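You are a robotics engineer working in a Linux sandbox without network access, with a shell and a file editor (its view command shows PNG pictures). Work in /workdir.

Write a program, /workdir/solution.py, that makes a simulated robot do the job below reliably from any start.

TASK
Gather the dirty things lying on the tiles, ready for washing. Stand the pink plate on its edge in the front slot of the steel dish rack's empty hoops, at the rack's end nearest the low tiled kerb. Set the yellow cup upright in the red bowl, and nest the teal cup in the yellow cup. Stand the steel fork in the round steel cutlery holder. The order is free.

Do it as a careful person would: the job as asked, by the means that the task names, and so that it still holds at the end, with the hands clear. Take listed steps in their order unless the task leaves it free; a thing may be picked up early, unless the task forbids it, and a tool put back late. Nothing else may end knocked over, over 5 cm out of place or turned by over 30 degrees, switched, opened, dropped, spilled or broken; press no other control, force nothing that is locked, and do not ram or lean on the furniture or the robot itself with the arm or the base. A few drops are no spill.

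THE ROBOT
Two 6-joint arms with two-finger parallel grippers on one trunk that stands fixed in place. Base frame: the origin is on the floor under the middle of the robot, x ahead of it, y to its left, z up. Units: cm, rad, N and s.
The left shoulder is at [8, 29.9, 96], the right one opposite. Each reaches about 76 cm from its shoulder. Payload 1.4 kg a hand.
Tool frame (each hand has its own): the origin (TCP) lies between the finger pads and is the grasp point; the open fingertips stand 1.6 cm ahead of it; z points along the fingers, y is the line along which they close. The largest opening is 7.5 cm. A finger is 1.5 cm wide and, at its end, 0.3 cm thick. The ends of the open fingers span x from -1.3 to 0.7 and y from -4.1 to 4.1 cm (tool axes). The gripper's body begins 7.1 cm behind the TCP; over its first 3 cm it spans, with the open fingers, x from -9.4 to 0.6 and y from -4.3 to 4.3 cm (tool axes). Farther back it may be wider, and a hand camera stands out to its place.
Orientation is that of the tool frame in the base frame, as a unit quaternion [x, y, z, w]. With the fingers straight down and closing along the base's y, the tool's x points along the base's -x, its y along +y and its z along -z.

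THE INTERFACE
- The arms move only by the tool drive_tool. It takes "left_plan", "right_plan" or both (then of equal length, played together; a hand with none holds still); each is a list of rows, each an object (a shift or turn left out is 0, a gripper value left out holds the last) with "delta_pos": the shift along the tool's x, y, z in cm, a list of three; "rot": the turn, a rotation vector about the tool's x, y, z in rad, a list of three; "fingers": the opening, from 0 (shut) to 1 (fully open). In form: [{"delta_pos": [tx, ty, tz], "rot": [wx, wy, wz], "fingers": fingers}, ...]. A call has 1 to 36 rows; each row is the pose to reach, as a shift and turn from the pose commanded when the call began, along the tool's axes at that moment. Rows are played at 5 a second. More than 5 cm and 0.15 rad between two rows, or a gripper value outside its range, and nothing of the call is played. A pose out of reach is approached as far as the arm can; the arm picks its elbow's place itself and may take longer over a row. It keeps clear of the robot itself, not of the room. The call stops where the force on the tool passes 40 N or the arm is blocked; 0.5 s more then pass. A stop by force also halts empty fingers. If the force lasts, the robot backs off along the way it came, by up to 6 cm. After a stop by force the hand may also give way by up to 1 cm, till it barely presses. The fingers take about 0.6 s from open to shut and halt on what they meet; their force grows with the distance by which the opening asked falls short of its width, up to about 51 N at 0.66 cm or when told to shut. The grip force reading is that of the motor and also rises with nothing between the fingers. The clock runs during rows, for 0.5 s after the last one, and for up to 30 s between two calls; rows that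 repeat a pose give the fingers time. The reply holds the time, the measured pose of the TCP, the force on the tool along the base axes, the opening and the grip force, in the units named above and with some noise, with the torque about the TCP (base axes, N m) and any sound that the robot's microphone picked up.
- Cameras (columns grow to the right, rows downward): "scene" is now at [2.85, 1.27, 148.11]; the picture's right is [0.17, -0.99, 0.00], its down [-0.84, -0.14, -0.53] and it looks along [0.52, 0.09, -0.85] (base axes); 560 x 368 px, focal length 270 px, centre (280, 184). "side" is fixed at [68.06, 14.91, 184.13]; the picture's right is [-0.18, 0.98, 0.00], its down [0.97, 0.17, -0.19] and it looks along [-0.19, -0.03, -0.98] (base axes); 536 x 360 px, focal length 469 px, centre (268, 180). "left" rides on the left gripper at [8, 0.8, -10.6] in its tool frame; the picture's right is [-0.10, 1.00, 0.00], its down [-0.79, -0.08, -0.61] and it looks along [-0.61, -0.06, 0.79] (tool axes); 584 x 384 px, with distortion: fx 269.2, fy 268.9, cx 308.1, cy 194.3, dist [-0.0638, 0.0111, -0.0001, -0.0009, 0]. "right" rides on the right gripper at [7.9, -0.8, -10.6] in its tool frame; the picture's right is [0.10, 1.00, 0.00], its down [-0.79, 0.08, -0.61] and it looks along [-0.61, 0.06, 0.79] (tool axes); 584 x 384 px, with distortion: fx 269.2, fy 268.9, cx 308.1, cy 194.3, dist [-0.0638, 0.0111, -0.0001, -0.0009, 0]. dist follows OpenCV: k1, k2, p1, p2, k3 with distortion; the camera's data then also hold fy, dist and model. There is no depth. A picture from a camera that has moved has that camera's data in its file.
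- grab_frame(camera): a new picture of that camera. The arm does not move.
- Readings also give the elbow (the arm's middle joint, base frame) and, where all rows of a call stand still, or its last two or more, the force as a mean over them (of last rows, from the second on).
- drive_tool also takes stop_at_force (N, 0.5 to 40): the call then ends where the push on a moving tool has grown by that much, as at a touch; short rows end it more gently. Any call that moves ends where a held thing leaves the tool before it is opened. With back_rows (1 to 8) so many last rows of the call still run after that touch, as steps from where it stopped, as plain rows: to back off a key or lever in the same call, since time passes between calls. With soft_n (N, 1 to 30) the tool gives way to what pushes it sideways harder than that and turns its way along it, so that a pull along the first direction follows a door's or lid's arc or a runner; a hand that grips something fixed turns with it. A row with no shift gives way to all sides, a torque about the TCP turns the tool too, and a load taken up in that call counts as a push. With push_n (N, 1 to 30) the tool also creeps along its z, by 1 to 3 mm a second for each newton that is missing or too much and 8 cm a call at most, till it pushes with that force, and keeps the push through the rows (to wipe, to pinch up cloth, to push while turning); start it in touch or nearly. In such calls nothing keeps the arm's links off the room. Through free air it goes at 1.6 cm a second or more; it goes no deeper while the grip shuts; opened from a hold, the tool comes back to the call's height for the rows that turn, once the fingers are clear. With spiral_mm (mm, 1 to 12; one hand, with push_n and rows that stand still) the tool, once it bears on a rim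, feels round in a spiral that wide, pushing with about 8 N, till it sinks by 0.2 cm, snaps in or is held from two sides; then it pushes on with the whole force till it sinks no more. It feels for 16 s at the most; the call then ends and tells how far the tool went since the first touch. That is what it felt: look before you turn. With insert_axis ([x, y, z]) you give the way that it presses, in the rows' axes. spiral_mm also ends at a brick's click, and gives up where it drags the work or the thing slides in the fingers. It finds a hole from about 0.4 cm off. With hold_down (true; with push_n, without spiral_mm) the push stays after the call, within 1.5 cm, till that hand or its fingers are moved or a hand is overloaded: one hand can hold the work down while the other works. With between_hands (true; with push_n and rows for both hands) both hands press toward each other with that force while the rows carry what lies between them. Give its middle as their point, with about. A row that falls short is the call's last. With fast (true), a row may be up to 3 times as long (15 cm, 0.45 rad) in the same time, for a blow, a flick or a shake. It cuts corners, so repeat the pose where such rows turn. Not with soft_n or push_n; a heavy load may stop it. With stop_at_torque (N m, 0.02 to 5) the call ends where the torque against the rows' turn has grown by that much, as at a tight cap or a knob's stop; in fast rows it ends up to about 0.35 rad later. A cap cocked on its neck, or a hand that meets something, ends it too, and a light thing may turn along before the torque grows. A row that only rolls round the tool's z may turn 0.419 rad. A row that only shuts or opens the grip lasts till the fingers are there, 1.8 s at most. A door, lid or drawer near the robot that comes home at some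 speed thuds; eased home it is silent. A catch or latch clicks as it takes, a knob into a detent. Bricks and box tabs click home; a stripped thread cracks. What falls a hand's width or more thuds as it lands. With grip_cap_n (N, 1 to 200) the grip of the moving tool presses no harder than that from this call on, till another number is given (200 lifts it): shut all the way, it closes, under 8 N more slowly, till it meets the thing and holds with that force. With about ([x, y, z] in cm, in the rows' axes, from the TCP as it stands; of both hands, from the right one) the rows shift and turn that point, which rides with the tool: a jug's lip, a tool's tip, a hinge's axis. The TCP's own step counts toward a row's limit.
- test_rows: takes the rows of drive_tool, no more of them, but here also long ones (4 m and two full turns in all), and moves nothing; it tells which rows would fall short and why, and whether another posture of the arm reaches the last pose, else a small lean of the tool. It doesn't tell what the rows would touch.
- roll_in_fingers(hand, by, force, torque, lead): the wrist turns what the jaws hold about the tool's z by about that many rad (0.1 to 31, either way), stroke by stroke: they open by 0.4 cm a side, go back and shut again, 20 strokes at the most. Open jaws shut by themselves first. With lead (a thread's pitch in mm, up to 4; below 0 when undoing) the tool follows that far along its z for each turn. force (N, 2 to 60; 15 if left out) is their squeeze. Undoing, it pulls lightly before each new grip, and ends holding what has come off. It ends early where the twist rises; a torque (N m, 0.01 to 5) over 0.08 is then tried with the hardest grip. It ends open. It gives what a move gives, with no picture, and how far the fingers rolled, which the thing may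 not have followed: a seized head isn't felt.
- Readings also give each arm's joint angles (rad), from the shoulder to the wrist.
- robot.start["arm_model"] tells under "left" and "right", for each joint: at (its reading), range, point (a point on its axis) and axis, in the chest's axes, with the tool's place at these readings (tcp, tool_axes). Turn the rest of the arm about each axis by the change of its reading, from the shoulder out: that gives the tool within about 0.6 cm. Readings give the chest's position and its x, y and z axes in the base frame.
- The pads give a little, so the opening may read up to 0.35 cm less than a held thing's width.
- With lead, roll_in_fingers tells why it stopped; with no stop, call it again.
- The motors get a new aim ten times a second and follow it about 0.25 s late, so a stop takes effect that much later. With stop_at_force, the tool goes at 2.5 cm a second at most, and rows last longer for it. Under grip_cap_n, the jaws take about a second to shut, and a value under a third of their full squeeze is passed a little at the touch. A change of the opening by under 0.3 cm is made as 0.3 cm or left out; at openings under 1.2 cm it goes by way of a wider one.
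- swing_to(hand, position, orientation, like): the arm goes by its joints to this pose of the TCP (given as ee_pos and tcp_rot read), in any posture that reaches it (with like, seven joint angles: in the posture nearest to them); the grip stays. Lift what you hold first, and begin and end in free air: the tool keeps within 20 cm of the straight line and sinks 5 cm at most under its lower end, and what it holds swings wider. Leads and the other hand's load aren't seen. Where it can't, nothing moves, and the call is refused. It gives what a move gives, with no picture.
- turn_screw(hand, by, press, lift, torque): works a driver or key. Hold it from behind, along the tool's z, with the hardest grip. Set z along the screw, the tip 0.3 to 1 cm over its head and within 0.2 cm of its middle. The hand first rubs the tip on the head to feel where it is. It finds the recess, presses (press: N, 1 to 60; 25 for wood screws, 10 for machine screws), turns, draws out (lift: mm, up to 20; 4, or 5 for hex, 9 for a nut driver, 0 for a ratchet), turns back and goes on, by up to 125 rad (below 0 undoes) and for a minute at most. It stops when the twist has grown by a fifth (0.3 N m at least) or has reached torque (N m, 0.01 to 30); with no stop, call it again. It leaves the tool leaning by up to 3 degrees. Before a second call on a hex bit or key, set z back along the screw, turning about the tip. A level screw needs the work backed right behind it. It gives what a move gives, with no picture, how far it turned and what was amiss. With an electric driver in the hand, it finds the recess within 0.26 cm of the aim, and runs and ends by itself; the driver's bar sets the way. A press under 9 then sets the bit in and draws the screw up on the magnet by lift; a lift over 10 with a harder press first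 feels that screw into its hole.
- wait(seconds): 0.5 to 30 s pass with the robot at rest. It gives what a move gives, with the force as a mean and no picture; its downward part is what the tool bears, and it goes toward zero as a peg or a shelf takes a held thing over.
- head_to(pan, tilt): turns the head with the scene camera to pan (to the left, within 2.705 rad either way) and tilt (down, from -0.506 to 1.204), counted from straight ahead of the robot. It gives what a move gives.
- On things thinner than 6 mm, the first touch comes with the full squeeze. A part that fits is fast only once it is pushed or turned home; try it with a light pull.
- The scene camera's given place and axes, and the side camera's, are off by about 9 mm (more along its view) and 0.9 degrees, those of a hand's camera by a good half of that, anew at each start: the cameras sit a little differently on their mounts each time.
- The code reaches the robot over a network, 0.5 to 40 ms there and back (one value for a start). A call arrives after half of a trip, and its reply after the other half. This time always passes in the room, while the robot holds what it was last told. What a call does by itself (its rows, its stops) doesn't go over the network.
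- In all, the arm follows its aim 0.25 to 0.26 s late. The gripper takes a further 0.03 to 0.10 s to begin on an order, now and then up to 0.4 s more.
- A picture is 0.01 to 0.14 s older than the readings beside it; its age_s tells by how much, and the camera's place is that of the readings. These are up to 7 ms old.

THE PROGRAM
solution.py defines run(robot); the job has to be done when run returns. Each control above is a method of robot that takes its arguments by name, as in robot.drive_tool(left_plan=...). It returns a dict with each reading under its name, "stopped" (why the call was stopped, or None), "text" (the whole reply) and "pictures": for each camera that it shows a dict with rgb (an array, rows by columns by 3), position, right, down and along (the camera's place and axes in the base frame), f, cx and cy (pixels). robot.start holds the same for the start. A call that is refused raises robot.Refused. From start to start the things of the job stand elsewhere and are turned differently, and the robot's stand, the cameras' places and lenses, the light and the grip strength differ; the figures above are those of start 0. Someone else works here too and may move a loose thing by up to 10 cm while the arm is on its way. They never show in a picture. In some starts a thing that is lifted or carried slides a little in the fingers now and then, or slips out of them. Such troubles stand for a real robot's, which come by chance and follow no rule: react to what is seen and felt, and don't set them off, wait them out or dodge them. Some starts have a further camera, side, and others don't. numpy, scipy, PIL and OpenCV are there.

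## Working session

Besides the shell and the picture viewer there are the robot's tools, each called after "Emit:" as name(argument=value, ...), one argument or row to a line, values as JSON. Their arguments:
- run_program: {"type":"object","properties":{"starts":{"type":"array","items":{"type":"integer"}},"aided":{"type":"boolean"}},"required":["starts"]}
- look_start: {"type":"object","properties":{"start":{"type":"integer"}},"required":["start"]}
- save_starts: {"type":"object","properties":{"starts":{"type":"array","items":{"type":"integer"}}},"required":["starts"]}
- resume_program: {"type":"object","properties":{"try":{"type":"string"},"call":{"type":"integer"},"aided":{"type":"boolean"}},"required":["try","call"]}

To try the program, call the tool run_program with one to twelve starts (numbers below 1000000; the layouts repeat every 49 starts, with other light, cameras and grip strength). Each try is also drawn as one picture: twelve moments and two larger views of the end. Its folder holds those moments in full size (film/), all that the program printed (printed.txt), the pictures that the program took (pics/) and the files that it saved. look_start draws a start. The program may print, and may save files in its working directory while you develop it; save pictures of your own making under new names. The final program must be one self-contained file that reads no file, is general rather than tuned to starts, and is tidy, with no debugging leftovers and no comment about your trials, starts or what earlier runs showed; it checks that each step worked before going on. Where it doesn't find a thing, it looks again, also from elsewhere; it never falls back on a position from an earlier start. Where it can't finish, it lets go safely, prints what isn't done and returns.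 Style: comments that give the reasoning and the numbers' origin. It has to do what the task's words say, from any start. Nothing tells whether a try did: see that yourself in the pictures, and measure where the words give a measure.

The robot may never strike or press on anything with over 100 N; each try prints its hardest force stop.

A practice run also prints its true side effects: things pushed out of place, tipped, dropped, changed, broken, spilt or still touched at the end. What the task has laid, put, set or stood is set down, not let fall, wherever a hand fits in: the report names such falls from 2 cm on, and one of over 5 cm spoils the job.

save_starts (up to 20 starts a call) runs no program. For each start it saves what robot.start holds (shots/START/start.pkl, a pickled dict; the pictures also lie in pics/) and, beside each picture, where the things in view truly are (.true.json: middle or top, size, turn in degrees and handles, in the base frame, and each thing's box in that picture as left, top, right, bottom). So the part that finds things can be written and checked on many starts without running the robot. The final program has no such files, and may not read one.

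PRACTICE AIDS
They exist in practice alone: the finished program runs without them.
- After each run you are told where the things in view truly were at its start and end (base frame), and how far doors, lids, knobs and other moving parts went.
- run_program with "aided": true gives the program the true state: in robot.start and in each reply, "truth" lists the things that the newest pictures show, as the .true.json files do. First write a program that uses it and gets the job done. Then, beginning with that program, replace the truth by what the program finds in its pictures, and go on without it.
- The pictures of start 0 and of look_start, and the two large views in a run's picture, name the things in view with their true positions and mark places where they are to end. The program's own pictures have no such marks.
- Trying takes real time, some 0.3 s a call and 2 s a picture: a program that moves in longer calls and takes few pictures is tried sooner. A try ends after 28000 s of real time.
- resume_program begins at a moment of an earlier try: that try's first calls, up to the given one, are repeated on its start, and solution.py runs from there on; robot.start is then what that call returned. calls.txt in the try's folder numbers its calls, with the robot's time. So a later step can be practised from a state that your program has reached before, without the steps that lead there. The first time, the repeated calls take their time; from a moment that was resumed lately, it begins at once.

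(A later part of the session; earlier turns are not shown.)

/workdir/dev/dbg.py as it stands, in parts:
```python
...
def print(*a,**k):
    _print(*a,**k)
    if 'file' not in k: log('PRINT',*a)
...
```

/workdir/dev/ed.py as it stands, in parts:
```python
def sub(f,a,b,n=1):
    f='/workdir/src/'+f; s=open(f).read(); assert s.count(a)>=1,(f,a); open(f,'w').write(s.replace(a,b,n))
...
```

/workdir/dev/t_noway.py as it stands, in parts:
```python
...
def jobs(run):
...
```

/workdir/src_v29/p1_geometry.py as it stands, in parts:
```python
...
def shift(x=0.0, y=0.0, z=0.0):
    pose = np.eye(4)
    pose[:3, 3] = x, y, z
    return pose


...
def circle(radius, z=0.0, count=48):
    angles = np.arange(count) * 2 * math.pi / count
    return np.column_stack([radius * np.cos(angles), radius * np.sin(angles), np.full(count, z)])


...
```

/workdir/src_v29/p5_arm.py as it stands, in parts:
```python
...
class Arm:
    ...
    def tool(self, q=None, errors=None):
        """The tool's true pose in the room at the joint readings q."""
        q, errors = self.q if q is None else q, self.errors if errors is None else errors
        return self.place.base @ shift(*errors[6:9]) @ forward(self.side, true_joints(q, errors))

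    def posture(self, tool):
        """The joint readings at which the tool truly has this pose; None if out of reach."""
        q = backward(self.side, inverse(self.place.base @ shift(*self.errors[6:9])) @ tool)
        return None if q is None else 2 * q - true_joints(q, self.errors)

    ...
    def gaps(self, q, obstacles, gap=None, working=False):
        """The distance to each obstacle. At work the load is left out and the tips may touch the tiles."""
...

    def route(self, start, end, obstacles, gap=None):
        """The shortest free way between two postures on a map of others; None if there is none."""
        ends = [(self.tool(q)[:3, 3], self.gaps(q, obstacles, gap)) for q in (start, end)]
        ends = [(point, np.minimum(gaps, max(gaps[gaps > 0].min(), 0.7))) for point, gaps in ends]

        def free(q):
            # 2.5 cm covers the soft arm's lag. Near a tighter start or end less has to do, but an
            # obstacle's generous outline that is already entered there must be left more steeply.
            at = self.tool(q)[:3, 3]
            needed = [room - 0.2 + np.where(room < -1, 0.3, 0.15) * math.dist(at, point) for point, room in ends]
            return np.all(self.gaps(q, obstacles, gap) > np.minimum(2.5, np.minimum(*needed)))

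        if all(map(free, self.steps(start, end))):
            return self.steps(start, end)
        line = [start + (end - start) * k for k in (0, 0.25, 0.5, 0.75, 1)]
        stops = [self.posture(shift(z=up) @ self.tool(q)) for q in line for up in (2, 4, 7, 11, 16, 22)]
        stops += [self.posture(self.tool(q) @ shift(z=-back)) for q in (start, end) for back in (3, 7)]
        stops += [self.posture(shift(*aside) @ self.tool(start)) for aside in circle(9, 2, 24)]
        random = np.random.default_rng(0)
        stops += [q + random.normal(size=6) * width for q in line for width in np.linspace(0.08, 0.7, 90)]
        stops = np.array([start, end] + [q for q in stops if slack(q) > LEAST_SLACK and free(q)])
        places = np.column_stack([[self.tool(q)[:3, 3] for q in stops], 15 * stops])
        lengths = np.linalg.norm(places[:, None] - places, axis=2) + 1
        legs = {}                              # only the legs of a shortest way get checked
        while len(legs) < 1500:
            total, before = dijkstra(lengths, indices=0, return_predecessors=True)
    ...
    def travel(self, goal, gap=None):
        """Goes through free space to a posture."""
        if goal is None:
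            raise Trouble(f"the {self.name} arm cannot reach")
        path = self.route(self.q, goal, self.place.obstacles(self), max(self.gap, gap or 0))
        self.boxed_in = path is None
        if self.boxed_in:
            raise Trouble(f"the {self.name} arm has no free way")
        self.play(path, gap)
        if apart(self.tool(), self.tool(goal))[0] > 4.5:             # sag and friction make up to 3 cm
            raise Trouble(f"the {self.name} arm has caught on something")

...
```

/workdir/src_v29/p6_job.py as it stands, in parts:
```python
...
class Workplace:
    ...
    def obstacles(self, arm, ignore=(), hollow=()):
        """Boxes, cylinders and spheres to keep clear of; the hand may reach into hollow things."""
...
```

```bash
cd /workdir/dev; python3 - <<'EOF'
from ed import *
f='p5_arm.py'
sub(f,'''    def route(self, start, end, obstacles, gap=None):
        """The shortest free way between two postures on a map of others; None if there is none."""''','''    def route(self, start, end, obstacles, gap, lead=0):
        """The shortest free way between two postures on a map of others; None if there is none.

        For lead cm from a tight start or end, the way need not gain any room.
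        """''')
sub(f,'''            needed = [room - 0.2 + np.where(room < -1, 0.3, 0.15) * math.dist(at, point) for point, room in ends]
''','''            needed = [room - 0.2 + np.where(room < -1, 0.3, 0.15) * max(0, math.dist(at, point) - lead)
                      for point, room in ends]
''')
sub(f,'circle(9, 2, 24)','circle(9, 0 if lead else 2, 24)')
sub(f,'''        path = self.route(self.q, goal, self.place.obstacles(self), max(self.gap, gap or 0))
''','''        trip = self.q, goal, self.place.obstacles(self), max(self.gap, gap or 0)
        path = self.route(*trip)
        if path is None and self.thing:        # a load under the robot's shelf has to be drawn out level
            path = self.route(*trip, lead=9)
''')
EOF
grep -n "\.route(" ../src/*.py
cat > t_noway2.py <<'EOF'
from t_noway import *
for j,a,d in jobs(sys.argv[1]):
    s,e,o,g=d['start'],d['end'],d['obstacles'],d['gap']
    for up in (-1,-.5,0,.5,1,1.5,2,2.5):
        s2=a.posture(shift(z=up)@a.tool(s))
        t0=time.time(); r0=a.route(s2,e,o,g); r=r0 or a.route(s2,e,o,g,9); print(up,bool(r0),r and len(r),round(time.time()-t0),r and [(a.tool(p)[:3,3].round().tolist(),float(a.gaps(p,o,g)[-2].round(1)),float(a.gaps(p,o,g)[:-2].min().round(1))) for p in [s2]+r[:4]])
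EOF
OMP_NUM_THREADS=1 timeout 400 python3 t_noway2.py 032_start181
```

```text
../src/p5_arm.py:234:        path = self.route(*trip)
../src/p5_arm.py:236:            path = self.route(*trip, lead=9)
-1 False 32 4 [([-53.0, -33.0, 78.0], 0.4, 0.9), ([-52.0, -32.0, 79.0], 0.4, 0.9), ([-51.0, -32.0, 79.0], 0.4, 0.9), ([-50.0, -32.0, 79.0], 0.4, 0.8), ([-50.0, -32.0, 79.0], 0.5, 0.8)]
-0.5 False 33 4 [([-53.0, -33.0, 79.0], -0.1, 1.4), ([-52.0, -32.0, 79.0], -0.1, 1.4), ([-52.0, -32.0, 79.0], -0.1, 1.4), ([-51.0, -32.0, 79.0], -0.1, 1.3), ([-51.0, -32.0, 80.0], -0.1, 1.3)]
0 False 33 4 [([-53.0, -33.0, 79.0], -0.6, 1.9), ([-52.0, -32.0, 80.0], -0.6, 1.9), ([-52.0, -32.0, 80.0], -0.6, 1.8), ([-51.0, -32.0, 80.0], -0.6, 1.8), ([-51.0, -32.0, 80.0], -0.6, 1.7)]
0.5 False 32 5 [([-53.0, -33.0, 80.0], -1.1, 2.4), ([-52.0, -33.0, 80.0], -1.1, 2.4), ([-52.0, -33.0, 80.0], -1.1, 2.4), ([-51.0, -33.0, 80.0], -1.1, 2.3), ([-51.0, -33.0, 81.0], -1.1, 2.3)]
1 False 32 4 [([-53.0, -33.0, 80.0], -1.6, 2.9), ([-52.0, -32.0, 80.0], -1.6, 2.9), ([-52.0, -31.0, 80.0], -1.5, 2.9), ([-52.0, -31.0, 81.0], -1.5, 2.8), ([-51.0, -30.0, 81.0], -1.6, 2.7)]
1.5 True 37 1 [([-53.0, -33.0, 81.0], -2.0, 3.4), ([-52.0, -35.0, 81.0], -1.2, 3.2), ([-52.0, -38.0, 82.0], 1.1, 3.0), ([-53.0, -41.0, 82.0], 3.5, 3.0), ([-52.0, -40.0, 82.0], 2.6, 2.9)]
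2 True 37 1 [([-53.0, -33.0, 81.0], -2.5, 3.9), ([-52.0, -35.0, 82.0], -1.5, 3.7), ([-52.0, -38.0, 82.0], 0.9, 3.5), ([-53.0, -41.0, 83.0], 3.4, 3.5), ([-52.0, -40.0, 83.0], 2.5, 3.3)]
2.5 True 33 0 [([-53.0, -33.0, 82.0], -3.0, 4.4), ([-53.0, -32.0, 82.0], -2.8, 4.1), ([-53.0, -32.0, 81.0], -2.5, 3.8), ([-53.0, -32.0, 81.0], -2.2, 3.5), ([-53.0, -32.0, 81.0], -2.0, 3.3)]
-1 False 32 4 [([-53.0, -33.0, 79.0], 0.3, 1.0), ([-52.0, -32.0, 79.0], 0.3, 1.0), ([-51.0, -32.0, 79.0], 0.4, 0.9), ([-51.0, -32.0, 79.0], 0.4, 0.9), ([-50.0, -32.0, 79.0], 0.4, 0.8)]
-0.5 False 36 5 [([-53.0, -33.0, 79.0], -0.2, 1.5), ([-52.0, -33.0, 80.0], -0.2, 1.4), ([-51.0, -33.0, 80.0], -0.2, 1.4), ([-50.0, -32.0, 81.0], -0.1, 1.4), ([-49.0, -32.0, 81.0], -0.1, 1.5)]
0 False 32 4 [([-53.0, -33.0, 80.0], -0.7, 2.0), ([-53.0, -33.0, 80.0], -0.7, 2.0), ([-52.0, -33.0, 80.0], -0.7, 1.9), ([-52.0, -33.0, 80.0], -0.7, 1.9), ([-51.0, -33.0, 80.0], -0.7, 1.9)]
0.5 False 32 4 [([-53.0, -33.0, 80.0], -1.2, 2.5), ([-53.0, -33.0, 80.0], -1.2, 2.4), ([-52.0, -33.0, 80.0], -1.2, 2.4), ([-52.0, -33.0, 81.0], -1.2, 2.4), ([-51.0, -32.0, 81.0], -1.2, 2.4)]
1 True 62 4 [([-53.0, -33.0, 81.0], -1.7, 3.0), ([-53.0, -35.0, 81.0], -1.2, 2.7), ([-52.0, -37.0, 82.0], -0.2, 2.5), ([-52.0, -39.0, 83.0], 1.3, 2.6), ([-52.0, -41.0, 84.0], 3.0, 2.9)]
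1.5 True 37 1 [([-53.0, -33.0, 81.0], -2.2, 3.5), ([-53.0, -35.0, 81.0], -1.4, 3.2), ([-53.0, -38.0, 82.0], 0.9, 3.0), ([-53.0, -41.0, 82.0], 3.3, 3.0), ([-52.0, -40.0, 82.0], 2.7, 2.9)]
2 True 34 1 [([-53.0, -33.0, 82.0], -2.6, 4.0), ([-50.0, -34.0, 81.0], -1.4, 3.2), ([-48.0, -35.0, 82.0], 1.0, 2.6), ([-48.0, -34.0, 82.0], 0.3, 2.6), ([-48.0, -34.0, 82.0], -0.3, 2.6)]
2.5 True 32 0 [([-53.0, -33.0, 82.0], -3.0, 4.5), ([-53.0, -32.0, 82.0], -2.8, 4.2), ([-53.0, -32.0, 82.0], -2.5, 3.8), ([-53.0, -32.0, 81.0], -2.2, 3.5), ([-53.0, -31.0, 81.0], -2.2, 3.3)]
```

```bash
cd /workdir/dev; python3 - <<'EOF'
from ed import *
f='p5_arm.py'
sub(f,'For lead cm from a tight start or end, the way need not gain any room.','For lead cm from a tight start, the way need not gain any room.')
sub(f,'''max(0, math.dist(at, point) - lead)
                      for point, room in ends]''','''max(0, math.dist(at, point) - level)
                      for (point, room), level in zip(ends, (lead, 0))]''')
sub(f,'- level)','- spared)'); sub(f,'room), level in','room), spared in')
EOF
OMP_NUM_THREADS=1 timeout 400 python3 t_noway2.py 032_start181 | cut -c1-20; cd ..; dev/build.sh dev/dbg.py
```

```text
-1 False 32 4 [([-53
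-0.5 False 33 4 [([-
0 False 33 4 [([-53.
0.5 False 32 5 [([-5
1 False 32 4 [([-53.
1.5 True 37 1 [([-53
2 True 37 1 [([-53.0
2.5 True 33 0 [([-53
-1 False 32 4 [([-53
-0.5 False 36 5 [([-
0 False 32 4 [([-53.
0.5 False 32 5 [([-5
1 True 62 4 [([-53.0
1.5 True 37 1 [([-53
2 True 34 1 [([-53.0
2.5 True 32 0 [([-53
2127 solution.py
```

Emit:
run_program(
  starts=[181,230,279,186,211,261,213,196,198,202,205,209],
  aided=true,
)

```text
start 181: the program crashed; ended at 327 s after 168 calls; force stops 0; side effects: dirty fork is still touched; picture: runs/033_start181/film.png
truly, at the start (base frame, cm): pink plate middle [53.7, -37.0, 76.7], turned 146.0 degrees; left front plate slot top [68.7, -59.9, 84.5], turned -132.0 degrees; yellow cup middle [41.7, -53.1, 79.0], turned -132.0 degrees; dirty bowl top [39.7, -16.6, 76.0], turned 62.0 degrees; teal cup middle [23.5, -50.9, 79.0], turned 147.0 degrees; dirty cup top [41.7, -53.1, 75.6], turned -132.0 degrees; fork middle [9.2, -46.7, 76.1], turned -121.0 degrees; spoon holder top [22.4, -66.5, 75.4], turned 140.0 degrees; red bowl middle [39.7, -16.6, 78.2], turned 62.0 degrees; steel spoon holder middle [22.4, -66.5, 80.8], turned 140.0 degrees; blue scouring sponge middle [35.9, -72.2, 75.9]
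truly, at the end (base frame, cm): pink plate middle [69.1, -60.7, 95.2], turned -133.0 degrees; left front plate slot top [68.7, -59.9, 84.5], turned -132.0 degrees; yellow cup middle [39.5, -15.8, 80.0], turned 42.0 degrees; dirty bowl top [39.7, -16.6, 76.0], turned 62.0 degrees; teal cup middle [39.5, -15.8, 85.0], turned -101.0 degrees; dirty cup top [39.5, -15.8, 76.6], turned 42.0 degrees; fork middle [9.7, -46.5, 78.2], turned -114.0 degrees; spoon holder top [22.4, -66.5, 75.4], turned 140.0 degrees; steel spoon holder middle [22.4, -66.5, 80.8], turned 140.0 degrees; blue scouring sponge middle [35.9, -72.2, 75.9]; big wash pot middle [-0.1, -82.1, 81.3], turned -145.0 degrees; steel wok turner middle [9.0, -85.2, 85.1], turned 160.0 degrees; red bowl middle [39.7, -16.6, 78.2], turned 62.0 degrees
yellow cup: the fingers missed the yellow cup
fork: the right arm was stopped: stopped in row 5 (right hand): the held thing left the tool; the commanded pose is now the measured one
fork: the right arm was stopped: stopped in row 5 (right hand): the held thing left the tool; the commanded pose is now the measured one
Traceback (most recent call last):
  File "solution.py", line 2114, in run
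    try: _run(robot)
         ~~~~^^^^^^^
  File "solution.py", line 2030, in run
    undone = Job(robot).work()
  File "solution.py", line 2021, in work
    steps[thing][0]()
    ~~~~~~~~~~~~~~~^^
  File "solution.py", line 2076, in g
    try: r=f(self,*a,**k)
           ~^^^^^^^^^^^^^
  File "solution.py", line 1970, in stand_fork
    if best[0] > AWKWARD and self.move_fork(rest, stands, best[0] - 1):
                             ~~~~~~~~~~~~~~^^^^^^^^^^^^^^^^^^^^^^^^^^^
  File "solution.py", line 2076, in g
    try: r=f(self,*a,**k)
           ~^^^^^^^^^^^^^
  File "solution.py", line 1955, in move_fork
    self.lay_down(arm, down, arm.gap + 2.2)
    ~~~~~~~~~~~~~^^^^^^^^^^^^^^^^^^^^^^^^^^
  File "solution.py", line 1638, in lay_down
    arm.travel(arm.posture(shift(z=4) @ down))
    ~~~~~~~~~~^^^^^^^^^^^^^^^^^^^^^^^^^^^^^^^^
  File "solution.py", line 1070, in travel
    path = self.route(*trip, lead=9)
TypeError: _route2() got an unexpected keyword argument 'lead'

start 230: the program crashed; ended at 196 s after 105 calls; force stops 0; side effects: dirty fork is still touched; picture: runs/033_start230/film.png
truly, at the start (base frame, cm): pink plate middle [53.7, -37.0, 76.7], turned 146.0 degrees; left front plate slot top [68.7, -59.9, 84.5], turned -132.0 degrees; yellow cup middle [41.7, -53.1, 79.0], turned -132.0 degrees; dirty bowl top [39.7, -16.6, 76.0], turned 62.0 degrees; teal cup middle [23.5, -50.9, 79.0], turned 147.0 degrees; dirty cup top [41.7, -53.1, 75.6], turned -132.0 degrees; fork middle [9.2, -46.7, 76.1], turned -121.0 degrees; spoon holder top [22.4, -66.5, 75.4], turned 140.0 degrees; red bowl middle [39.7, -16.6, 78.2], turned 62.0 degrees; steel spoon holder middle [22.4, -66.5, 80.8], turned 140.0 degrees
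truly, at the end (base frame, cm): pink plate middle [69.5, -60.8, 94.5], turned -117.0 degrees; left front plate slot top [68.7, -59.9, 84.5], turned -132.0 degrees; yellow cup middle [39.7, -16.8, 80.0], turned -157.0 degrees; dirty bowl top [39.7, -16.6, 76.0], turned 62.0 degrees; teal cup middle [39.7, -16.8, 84.5], turned -105.0 degrees; dirty cup top [39.7, -16.8, 76.6], turned -157.0 degrees; fork middle [9.2, -45.8, 78.4], turned -121.0 degrees; spoon holder top [22.4, -66.5, 75.4], turned 140.0 degrees; steel spoon holder middle [22.4, -66.5, 80.8], turned 140.0 degrees; big wash pot middle [-0.1, -82.1, 81.3], turned -145.0 degrees; steel wok turner middle [9.0, -85.2, 85.1], turned 160.0 degrees; blue scouring sponge middle [35.9, -72.2, 75.9]
truly, parts that move: blue tap lever turns from 0 (shut) to 90 (open) degrees: 0 at the start, 0 to 0 on the way, 0 at the end
Traceback (most recent call last):
  File "solution.py", line 2114, in run
    try: _run(robot)
         ~~~~^^^^^^^
  File "solution.py", line 2030, in run
    undone = Job(robot).work()
  File "solution.py", line 2021, in work
    steps[thing][0]()
    ~~~~~~~~~~~~~~~^^
  File "solution.py", line 2076, in g
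    try: r=f(self,*a,**k)
           ~^^^^^^^^^^^^^
  File "solution.py", line 1970, in stand_fork
    if best[0] > AWKWARD and self.move_fork(rest, stands, best[0] - 1):
                             ~~~~~~~~~~~~~~^^^^^^^^^^^^^^^^^^^^^^^^^^^
  File "solution.py", line 2076, in g
    try: r=f(self,*a,**k)
           ~^^^^^^^^^^^^^
  File "solution.py", line 1955, in move_fork
    self.lay_down(arm, down, arm.gap + 2.2)
    ~~~~~~~~~~~~~^^^^^^^^^^^^^^^^^^^^^^^^^^
  File "solution.py", line 1638, in lay_down
    arm.travel(arm.posture(shift(z=4) @ down))
    ~~~~~~~~~~^^^^^^^^^^^^^^^^^^^^^^^^^^^^^^^^
  File "solution.py", line 1070, in travel
    path = self.route(*trip, lead=9)
TypeError: _route2() got an unexpected keyword argument 'lead'

start 279: the program crashed; ended at 248 s after 125 calls; force stops 0; side effects: dirty fork is still touched; picture: runs/033_start279/film.png
truly, at the start (base frame, cm): pink plate middle [53.7, -37.0, 76.7], turned 146.0 degrees; left front plate slot top [68.7, -59.9, 84.5], turned -132.0 degrees; yellow cup middle [41.7, -53.1, 79.0], turned -132.0 degrees; dirty bowl top [39.7, -16.6, 76.0], turned 62.0 degrees; teal cup middle [23.5, -50.9, 79.0], turned 147.0 degrees; dirty cup top [41.7, -53.1, 75.6], turned -132.0 degrees; fork middle [9.2, -46.7, 76.1], turned -121.0 degrees; spoon holder top [22.4, -66.5, 75.4], turned 140.0 degrees; red bowl middle [39.7, -16.6, 78.2], turned 62.0 degrees; steel spoon holder middle [22.4, -66.5, 80.8], turned 140.0 degrees
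truly, at the end (base frame, cm): pink plate middle [69.5, -60.8, 94.4], turned -121.0 degrees; left front plate slot top [68.7, -59.9, 84.5], turned -132.0 degrees; yellow cup middle [38.8, -16.3, 80.0], turned -155.0 degrees; dirty bowl top [39.7, -16.6, 76.0], turned 62.0 degrees; teal cup middle [38.8, -16.3, 84.5], turned -103.0 degrees; dirty cup top [38.8, -16.3, 76.6], turned -155.0 degrees; fork middle [9.2, -45.7, 78.4], turned -121.0 degrees; spoon holder top [22.4, -66.5, 75.4], turned 140.0 degrees; steel spoon holder middle [22.4, -66.5, 80.8], turned 140.0 degrees; big wash pot middle [-0.1, -82.1, 81.3], turned -145.0 degrees; steel wok turner middle [9.0, -85.2, 85.1], turned 160.0 degrees; blue scouring sponge middle [35.9, -72.2, 75.9]; red bowl middle [39.7, -16.6, 78.2], turned 62.0 degrees
truly, parts that move: blue tap lever turns from 0 (shut) to 90 (open) degrees: 0 at the start, 0 to 0 on the way, 0 at the end
Traceback (most recent call last):
  File "solution.py", line 2114, in run
    try: _run(robot)
         ~~~~^^^^^^^
  File "solution.py", line 2030, in run
    undone = Job(robot).work()
  File "solution.py", line 2021, in work
    steps[thing][0]()
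    ~~~~~~~~~~~~~~~^^
  File "solution.py", line 2076, in g
    try: r=f(self,*a,**k)
           ~^^^^^^^^^^^^^
  File "solution.py", line 1970, in stand_fork
    if best[0] > AWKWARD and self.move_fork(rest, stands, best[0] - 1):
                             ~~~~~~~~~~~~~~^^^^^^^^^^^^^^^^^^^^^^^^^^^
  File "solution.py", line 2076, in g
    try: r=f(self,*a,**k)
           ~^^^^^^^^^^^^^
  File "solution.py", line 1955, in move_fork
    self.lay_down(arm, down, arm.gap + 2.2)
    ~~~~~~~~~~~~~^^^^^^^^^^^^^^^^^^^^^^^^^^
  File "solution.py", line 1638, in lay_down
    arm.travel(arm.posture(shift(z=4) @ down))
    ~~~~~~~~~~^^^^^^^^^^^^^^^^^^^^^^^^^^^^^^^^
  File "solution.py", line 1070, in travel
    path = self.route(*trip, lead=9)
TypeError: _route2() got an unexpected keyword argument 'lead'

start 186: the program ran to its end; ended at 248 s after 133 calls; force stops 1, the hardest at 40 N; side effects: none; picture: runs/033_start186/film.png
truly, at the start (base frame, cm): pink plate middle [50.8, 6.3, 76.7], turned -97.0 degrees; left front plate slot top [76.1, -1.2, 84.5], turned -97.0 degrees; yellow cup middle [46.8, -13.5, 79.0], turned -99.0 degrees; dirty bowl top [28.6, 16.3, 76.0], turned 145.0 degrees; teal cup middle [36.1, -8.4, 79.0], turned -107.0 degrees; dirty cup top [46.8, -13.5, 75.6], turned -99.0 degrees; fork middle [20.5, -18.4, 76.1], turned 79.0 degrees; spoon holder top [42.3, -26.3, 75.4], turned -8.0 degrees; red bowl middle [28.6, 16.3, 78.2], turned 145.0 degrees; steel spoon holder middle [42.3, -26.3, 80.8], turned -8.0 degrees
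truly, at the end (base frame, cm): pink plate middle [77.3, -1.6, 94.5], turned 74.0 degrees; left front plate slot top [76.1, -1.2, 84.5], turned -97.0 degrees; yellow cup middle [28.6, 17.0, 80.0], turned -5.0 degrees; dirty bowl top [28.6, 16.3, 76.0], turned 145.0 degrees; teal cup middle [28.6, 17.0, 84.5], turned -158.0 degrees; dirty cup top [28.6, 17.0, 76.6], turned -5.0 degrees; fork middle [43.6, -24.9, 83.3], turned -128.0 degrees; spoon holder top [42.3, -26.2, 75.4], turned -8.0 degrees; steel wok turner middle [42.3, -56.6, 85.1], turned -164.0 degrees; big wash pot middle [33.0, -59.3, 81.3], turned -110.0 degrees; steel spoon holder middle [42.3, -26.2, 80.8], turned -8.0 degrees; red bowl middle [28.6, 16.3, 78.2], turned 145.0 degrees; white soap tub middle [29.3, -88.5, 107.6], turned 11.0 degrees
fork: the right arm was stopped: stopped in row 5 (right hand): the force on the tool passed its limit at 40 N (the readings are from after the stop); the commanded pose is now the measured one
All four things are in their places.

start 211: the program ran to its end; ended at 207 s after 119 calls; force stops 0; side effects: none; picture: runs/033_start211/film.png
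truly, at the start (base frame, cm): pink plate middle [49.9, 18.2, 76.7], turned 2.0 degrees; left front plate slot top [76.2, 11.5, 84.5], turned -87.0 degrees; yellow cup middle [52.3, -2.8, 79.0], turned -87.0 degrees; dirty bowl top [26.4, 24.5, 76.0], turned -91.0 degrees; teal cup middle [41.4, -0.5, 79.0], turned -113.0 degrees; dirty cup top [52.3, -2.8, 75.6], turned -87.0 degrees; fork middle [25.4, -6.2, 76.1], turned -31.0 degrees; steel spoon holder middle [46.8, -15.1, 80.8], turned -87.0 degrees; steel wok turner middle [51.9, -48.7, 85.1], turned -155.0 degrees; big wash pot middle [43.2, -52.9, 81.3], turned -100.0 degrees; blue scouring sponge middle [61.7, -20.4, 75.9]; red bowl middle [26.4, 24.5, 78.2], turned -91.0 degrees; small white bowl middle [77.2, -14.1, 92.6], turned 13.0 degrees; mint green pan middle [76.0, -13.5, 88.8], turned 155.0 degrees
truly, at the end (base frame, cm): pink plate middle [77.5, 11.4, 94.4], turned 117.0 degrees; left front plate slot top [76.2, 11.5, 84.5], turned -87.0 degrees; yellow cup middle [27.4, 25.0, 80.0], turned -140.0 degrees; dirty bowl top [26.4, 24.6, 76.0], turned -91.0 degrees; teal cup middle [27.4, 25.0, 84.9], turned -43.0 degrees; dirty cup top [27.4, 25.0, 76.6], turned -140.0 degrees; fork middle [48.2, -13.8, 83.3], turned -136.0 degrees; spoon holder top [46.8, -15.0, 75.4], turned -88.0 degrees; red bowl middle [26.4, 24.6, 78.2], turned -91.0 degrees; big wash pot middle [43.2, -52.9, 81.3], turned -100.0 degrees; steel wok turner middle [51.9, -48.7, 85.1], turned -155.0 degrees; white soap tub middle [44.3, -82.3, 107.6], turned 21.0 degrees
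All four things are in their places.

start 261: the program ran to its end; ended at 199 s after 118 calls; force stops 0; side effects: none; picture: runs/033_start261/film.png
truly, at the start (base frame, cm): pink plate middle [51.0, 40.8, 76.7], turned -100.0 degrees; left front plate slot top [78.7, 35.5, 84.5], turned -86.0 degrees; yellow cup middle [55.1, 20.6, 79.0], turned -86.0 degrees; dirty bowl top [28.4, 34.3, 76.0], turned 7.0 degrees; teal cup middle [33.8, 15.1, 79.0], turned 102.0 degrees; dirty cup top [55.1, 20.6, 75.6], turned -86.0 degrees; fork middle [24.5, 13.0, 76.1], turned 83.0 degrees; spoon holder top [49.9, 8.2, 75.4], turned -86.0 degrees; big wash pot middle [47.3, -29.7, 81.3], turned -99.0 degrees; red bowl middle [28.4, 34.3, 78.2], turned 7.0 degrees; steel wok turner middle [55.8, -25.3, 85.1], turned -154.0 degrees; blue tap lever middle [38.6, -41.2, 120.2], turned to 0.0 degrees (shut 0.0, open 90.0); steel spoon holder middle [49.9, 8.2, 80.8], turned -86.0 degrees
truly, at the end (base frame, cm): pink plate middle [79.9, 35.4, 94.4], turned 105.0 degrees; left front plate slot top [78.7, 35.5, 84.5], turned -86.0 degrees; yellow cup middle [28.6, 34.2, 80.0], turned -156.0 degrees; dirty bowl top [28.3, 34.2, 76.0], turned 6.0 degrees; teal cup middle [28.6, 34.2, 84.8], turned -150.0 degrees; dirty cup top [28.6, 34.2, 76.6], turned -156.0 degrees; fork middle [51.7, 8.2, 83.3], turned -178.0 degrees; spoon holder top [49.9, 8.2, 75.4], turned -86.0 degrees; big wash pot middle [47.3, -29.7, 81.3], turned -99.0 degrees; red bowl middle [28.3, 34.2, 78.2], turned 6.0 degrees; steel wok turner middle [55.8, -25.3, 85.1], turned -154.0 degrees; blue tap lever middle [38.6, -41.2, 120.2], turned to 0.0 degrees (shut 0.0,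 open 90.0); steel spoon holder middle [49.9, 8.2, 80.8], turned -86.0 degrees
truly, parts that move: blue tap lever turns from 0 (shut) to 90 (open) degrees: 0 at the start, 0 to 0 on the way, 0 at the end
All four things are in their places.

start 213: the program ran to its end; ended at 273 s after 134 calls; force stops 0; side effects: none; picture: runs/033_start213/film.png
truly, at the start (base frame, cm): pink plate middle [45.5, 28.6, 76.7], turned -46.0 degrees; left front plate slot top [71.6, 44.0, 84.5], turned -46.0 degrees; yellow cup middle [58.0, 15.6, 79.0], turned -59.0 degrees; dirty bowl top [29.8, 13.3, 76.0], turned 38.0 degrees; teal cup middle [50.4, 8.7, 79.0], turned -134.0 degrees; dirty cup top [58.0, 15.6, 75.6], turned -59.0 degrees; fork middle [55.1, -12.3, 76.1], turned -75.0 degrees; spoon holder top [71.3, 1.8, 75.4], turned 138.0 degrees; red bowl middle [29.8, 13.3, 78.2], turned 38.0 degrees
truly, at the end (base frame, cm): pink plate middle [72.6, 44.8, 94.4], turned -69.0 degrees; left front plate slot top [71.6, 44.0, 84.5], turned -46.0 degrees; yellow cup middle [29.7, 13.5, 80.0], turned -138.0 degrees; dirty bowl top [29.8, 13.3, 76.0], turned 38.0 degrees; teal cup middle [29.7, 13.5, 84.5], turned 170.0 degrees; dirty cup top [29.7, 13.5, 76.6], turned -138.0 degrees; fork middle [73.1, 1.4, 83.3], turned 160.0 degrees; spoon holder top [71.3, 1.9, 75.4], turned 138.0 degrees
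fork: the right arm cannot reach
All four things are in their places.

start 196: the program ran to its end; ended at 328 s after 164 calls; force stops 0; side effects: none; picture: runs/033_start196/film.png
truly, at the start (base frame, cm): pink plate middle [45.9, 31.4, 76.7], turned -47.0 degrees; left front plate slot top [72.2, 46.6, 84.5], turned -47.0 degrees; yellow cup middle [63.2, 20.2, 79.0], turned -47.0 degrees; dirty bowl top [27.0, 19.3, 76.0], turned -37.0 degrees; teal cup middle [53.2, 13.5, 79.0], turned -90.0 degrees; dirty cup top [63.2, 20.2, 75.6], turned -47.0 degrees; fork middle [55.3, -11.5, 76.1], turned 115.0 degrees; spoon holder top [69.0, 5.0, 75.4], turned -97.0 degrees; red bowl middle [27.0, 19.3, 78.2], turned -37.0 degrees; plaster chip middle [29.6, 84.7, 75.1], turned 23.0 degrees
truly, at the end (base frame, cm): pink plate middle [73.2, 47.3, 94.5], turned -72.0 degrees; left front plate slot top [72.2, 46.6, 84.5], turned -47.0 degrees; yellow cup middle [27.1, 19.7, 80.0], turned -145.0 degrees; dirty bowl top [27.0, 19.3, 76.0], turned -37.0 degrees; teal cup middle [27.1, 19.7, 84.5], turned -94.0 degrees; dirty cup top [27.1, 19.7, 76.6], turned -145.0 degrees; fork middle [70.6, 4.6, 83.3], turned 161.0 degrees; spoon holder top [68.8, 5.2, 75.4], turned -96.0 degrees; red bowl middle [27.0, 19.3, 78.2], turned -37.0 degrees
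fork: the left arm was stopped: stopped in row 7 (left hand): the held thing left the tool; the commanded pose is now the measured one
All four things are in their places.

start 198: the program ran to its end; ended at 219 s after 133 calls; force stops 0; side effects: none; picture: runs/033_start198/film.png
truly, at the start (base frame, cm): pink plate middle [54.7, -17.8, 76.7], turned 102.0 degrees; left front plate slot top [83.0, -26.8, 84.5], turned -92.0 degrees; yellow cup middle [58.0, -39.1, 79.0], turned -92.0 degrees; dirty bowl top [32.0, -12.3, 76.0], turned -98.0 degrees; teal cup middle [48.1, -42.1, 79.0], turned 76.0 degrees; dirty cup top [58.0, -39.1, 75.6], turned -92.0 degrees; fork middle [30.3, -51.7, 76.1], turned 110.0 degrees; spoon holder top [50.8, -62.5, 75.4], turned -154.0 degrees; red bowl middle [32.0, -12.3, 78.2], turned -98.0 degrees; sponge middle [50.4, 56.2, 76.6]; steel spoon holder middle [50.8, -62.5, 80.8], turned -154.0 degrees
truly, at the end (base frame, cm): pink plate middle [84.2, -27.0, 94.4], turned -112.0 degrees; left front plate slot top [83.0, -26.8, 84.5], turned -92.0 degrees; yellow cup middle [32.4, -12.2, 80.0], turned -121.0 degrees; dirty bowl top [32.0, -12.3, 76.0], turned -98.0 degrees; teal cup middle [32.4, -12.2, 84.5], turned 137.0 degrees; dirty cup top [32.4, -12.2, 76.6], turned -121.0 degrees; fork middle [52.5, -63.2, 83.3], turned 158.0 degrees; spoon holder top [50.9, -62.5, 75.4], turned -154.0 degrees; sponge middle [50.4, 56.2, 76.6]
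truly, parts that move: blue tap lever turns from 0 (shut) to 90 (open) degrees: 0 at the start, 0 to 0 on the way, 0 at the end
fork: the right arm was stopped: stopped in row 5 (right hand): the held thing left the tool; the commanded pose is now the measured one
fork: the right arm was stopped: stopped in row 5 (right hand): the held thing left the tool; the commanded pose is now the measured one
All four things are in their places.

start 202: the program ran to its end; ended at 310 s after 172 calls; force stops 1, the hardest at 40 N; side effects: none; picture: runs/033_start202/film.png
truly, at the start (base frame, cm): pink plate middle [51.8, 13.0, 76.7], turned 86.0 degrees; left front plate slot top [79.2, 7.8, 84.5], turned -93.0 degrees; yellow cup middle [53.9, -4.0, 79.0], turned -93.0 degrees; dirty bowl top [28.9, 18.6, 76.0], turned 11.0 degrees; teal cup middle [34.7, 1.8, 79.0], turned 168.0 degrees; dirty cup top [53.9, -4.0, 75.6], turned -93.0 degrees; fork middle [27.2, -22.8, 76.1], turned 106.0 degrees; steel spoon holder middle [46.9, -27.7, 80.8], turned -174.0 degrees; red bowl middle [28.9, 18.6, 78.2], turned 11.0 degrees; steel wok turner middle [48.8, -49.6, 85.1], turned -161.0 degrees; big wash pot middle [39.7, -52.8, 81.3], turned -106.0 degrees; blue scouring sponge middle [61.5, -22.4, 75.9]; small white bowl middle [77.6, -17.8, 92.6], turned 7.0 degrees; mint green pan middle [76.4, -17.1, 88.8], turned 149.0 degrees; blue bowl middle [83.2, -28.6, 94.7], turned -18.0 degrees
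truly, at the end (base frame, cm): pink plate middle [80.5, 7.5, 94.4], turned -93.0 degrees; left front plate slot top [79.2, 7.8, 84.5], turned -93.0 degrees; yellow cup middle [28.6, 19.4, 80.0], turned -65.0 degrees; dirty bowl top [28.9, 18.6, 76.0], turned 11.0 degrees; teal cup middle [28.6, 19.4, 84.5], turned -142.0 degrees; dirty cup top [28.6, 19.4, 76.6], turned -65.0 degrees; fork middle [47.7, -28.4, 83.3], turned 138.0 degrees; big wash pot middle [39.7, -52.8, 81.3], turned -106.0 degrees; steel wok turner middle [48.8, -49.6, 85.1], turned -161.0 degrees; steel spoon holder middle [46.4, -27.2, 80.8], turned -174.0 degrees; red bowl middle [28.9, 18.6, 78.2], turned 11.0 degrees; white soap tub middle [37.8, -82.2, 107.6], turned 15.0 degrees
truly, parts that move: blue tap lever turns from 0 (shut) to 90 (open) degrees: 0 at the start, 0 to 0 on the way, 0 at the end
pink plate: the pink plate has slipped from the fingers
fork: the fork has slipped from the fingers
All four things are in their places.

start 205: the program ran to its end; ended at 195 s after 108 calls; force stops 0; side effects: none; picture: runs/033_start205/film.png
truly, at the start (base frame, cm): pink plate middle [55.3, 28.4, 76.7], turned -6.0 degrees; left front plate slot top [82.1, 23.1, 84.5], turned -83.0 degrees; yellow cup middle [59.2, 7.1, 79.0], turned -83.0 degrees; dirty bowl top [32.2, 24.4, 76.0], turned -89.0 degrees; teal cup middle [46.0, 1.1, 79.0], turned 94.0 degrees; dirty cup top [59.2, 7.1, 75.6], turned -83.0 degrees; fork middle [34.9, 0.9, 76.1], turned -92.0 degrees; big wash pot middle [53.9, -43.5, 81.3], turned -96.0 degrees; steel wok turner middle [62.2, -38.7, 85.1], turned -151.0 degrees; steel spoon holder middle [55.4, -13.4, 80.8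], turned 166.0 degrees; red bowl middle [32.2, 24.4, 78.2], turned -89.0 degrees; blue scouring sponge middle [70.0, -9.7, 75.9]
truly, at the end (base frame, cm): pink plate middle [83.3, 23.1, 94.4], turned 107.0 degrees; left front plate slot top [82.1, 23.1, 84.5], turned -83.0 degrees; yellow cup middle [33.2, 25.3, 80.0], turned 23.0 degrees; dirty bowl top [32.2, 24.4, 76.0], turned -89.0 degrees; teal cup middle [33.2, 25.2, 85.0], turned 114.0 degrees; dirty cup top [33.2, 25.3, 76.6], turned 23.0 degrees; fork middle [57.2, -14.0, 83.3], turned 163.0 degrees; red bowl middle [32.2, 24.4, 78.2], turned -89.0 degrees
All four things are in their places.

start 209: the program ran to its end; ended at 258 s after 139 calls; force stops 0; side effects: paddle was pushed out of place; green plate was pushed out of place; blue bowl was pushed out of place; white plate was pushed out of place; green bowl was pushed out of place; pink cup was pushed out of place; picture: runs/033_start209/film.png
truly, at the start (base frame, cm): pink plate middle [49.6, 22.7, 76.7], turned 36.0 degrees; left front plate slot top [76.1, 34.3, 84.5], turned -52.0 degrees; yellow cup middle [65.0, 8.7, 79.0], turned -52.0 degrees; dirty bowl top [32.0, 8.5, 76.0], turned -38.0 degrees; teal cup middle [52.1, -2.5, 79.0], turned -35.0 degrees; dirty cup top [65.0, 8.7, 75.6], turned -52.0 degrees; fork middle [51.1, -13.6, 76.1], turned -54.0 degrees; spoon holder top [72.9, -11.6, 75.4], turned -163.0 degrees; steel spoon holder middle [72.9, -11.6, 80.8], turned -163.0 degrees; red bowl middle [32.0, 8.5, 78.2], turned -38.0 degrees; plaster chip middle [36.8, 75.8, 75.1], turned 18.0 degrees
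truly, at the end (base frame, cm): pink plate middle [77.2, 34.8, 94.6], turned -36.0 degrees; left front plate slot top [76.1, 34.3, 84.5], turned -52.0 degrees; yellow cup middle [32.0, 8.3, 80.0], turned 178.0 degrees; dirty bowl top [32.0, 8.5, 76.0], turned -38.0 degrees; teal cup middle [32.0, 8.3, 84.5], turned -27.0 degrees; dirty cup top [32.0, 8.3, 76.6], turned 178.0 degrees; fork middle [74.5, -10.9, 83.3], turned -160.0 degrees; spoon holder top [72.8, -11.5, 75.4], turned -162.0 degrees; red bowl middle [32.0, 8.5, 78.2], turned -38.0 degrees
All four things are in their places.
```

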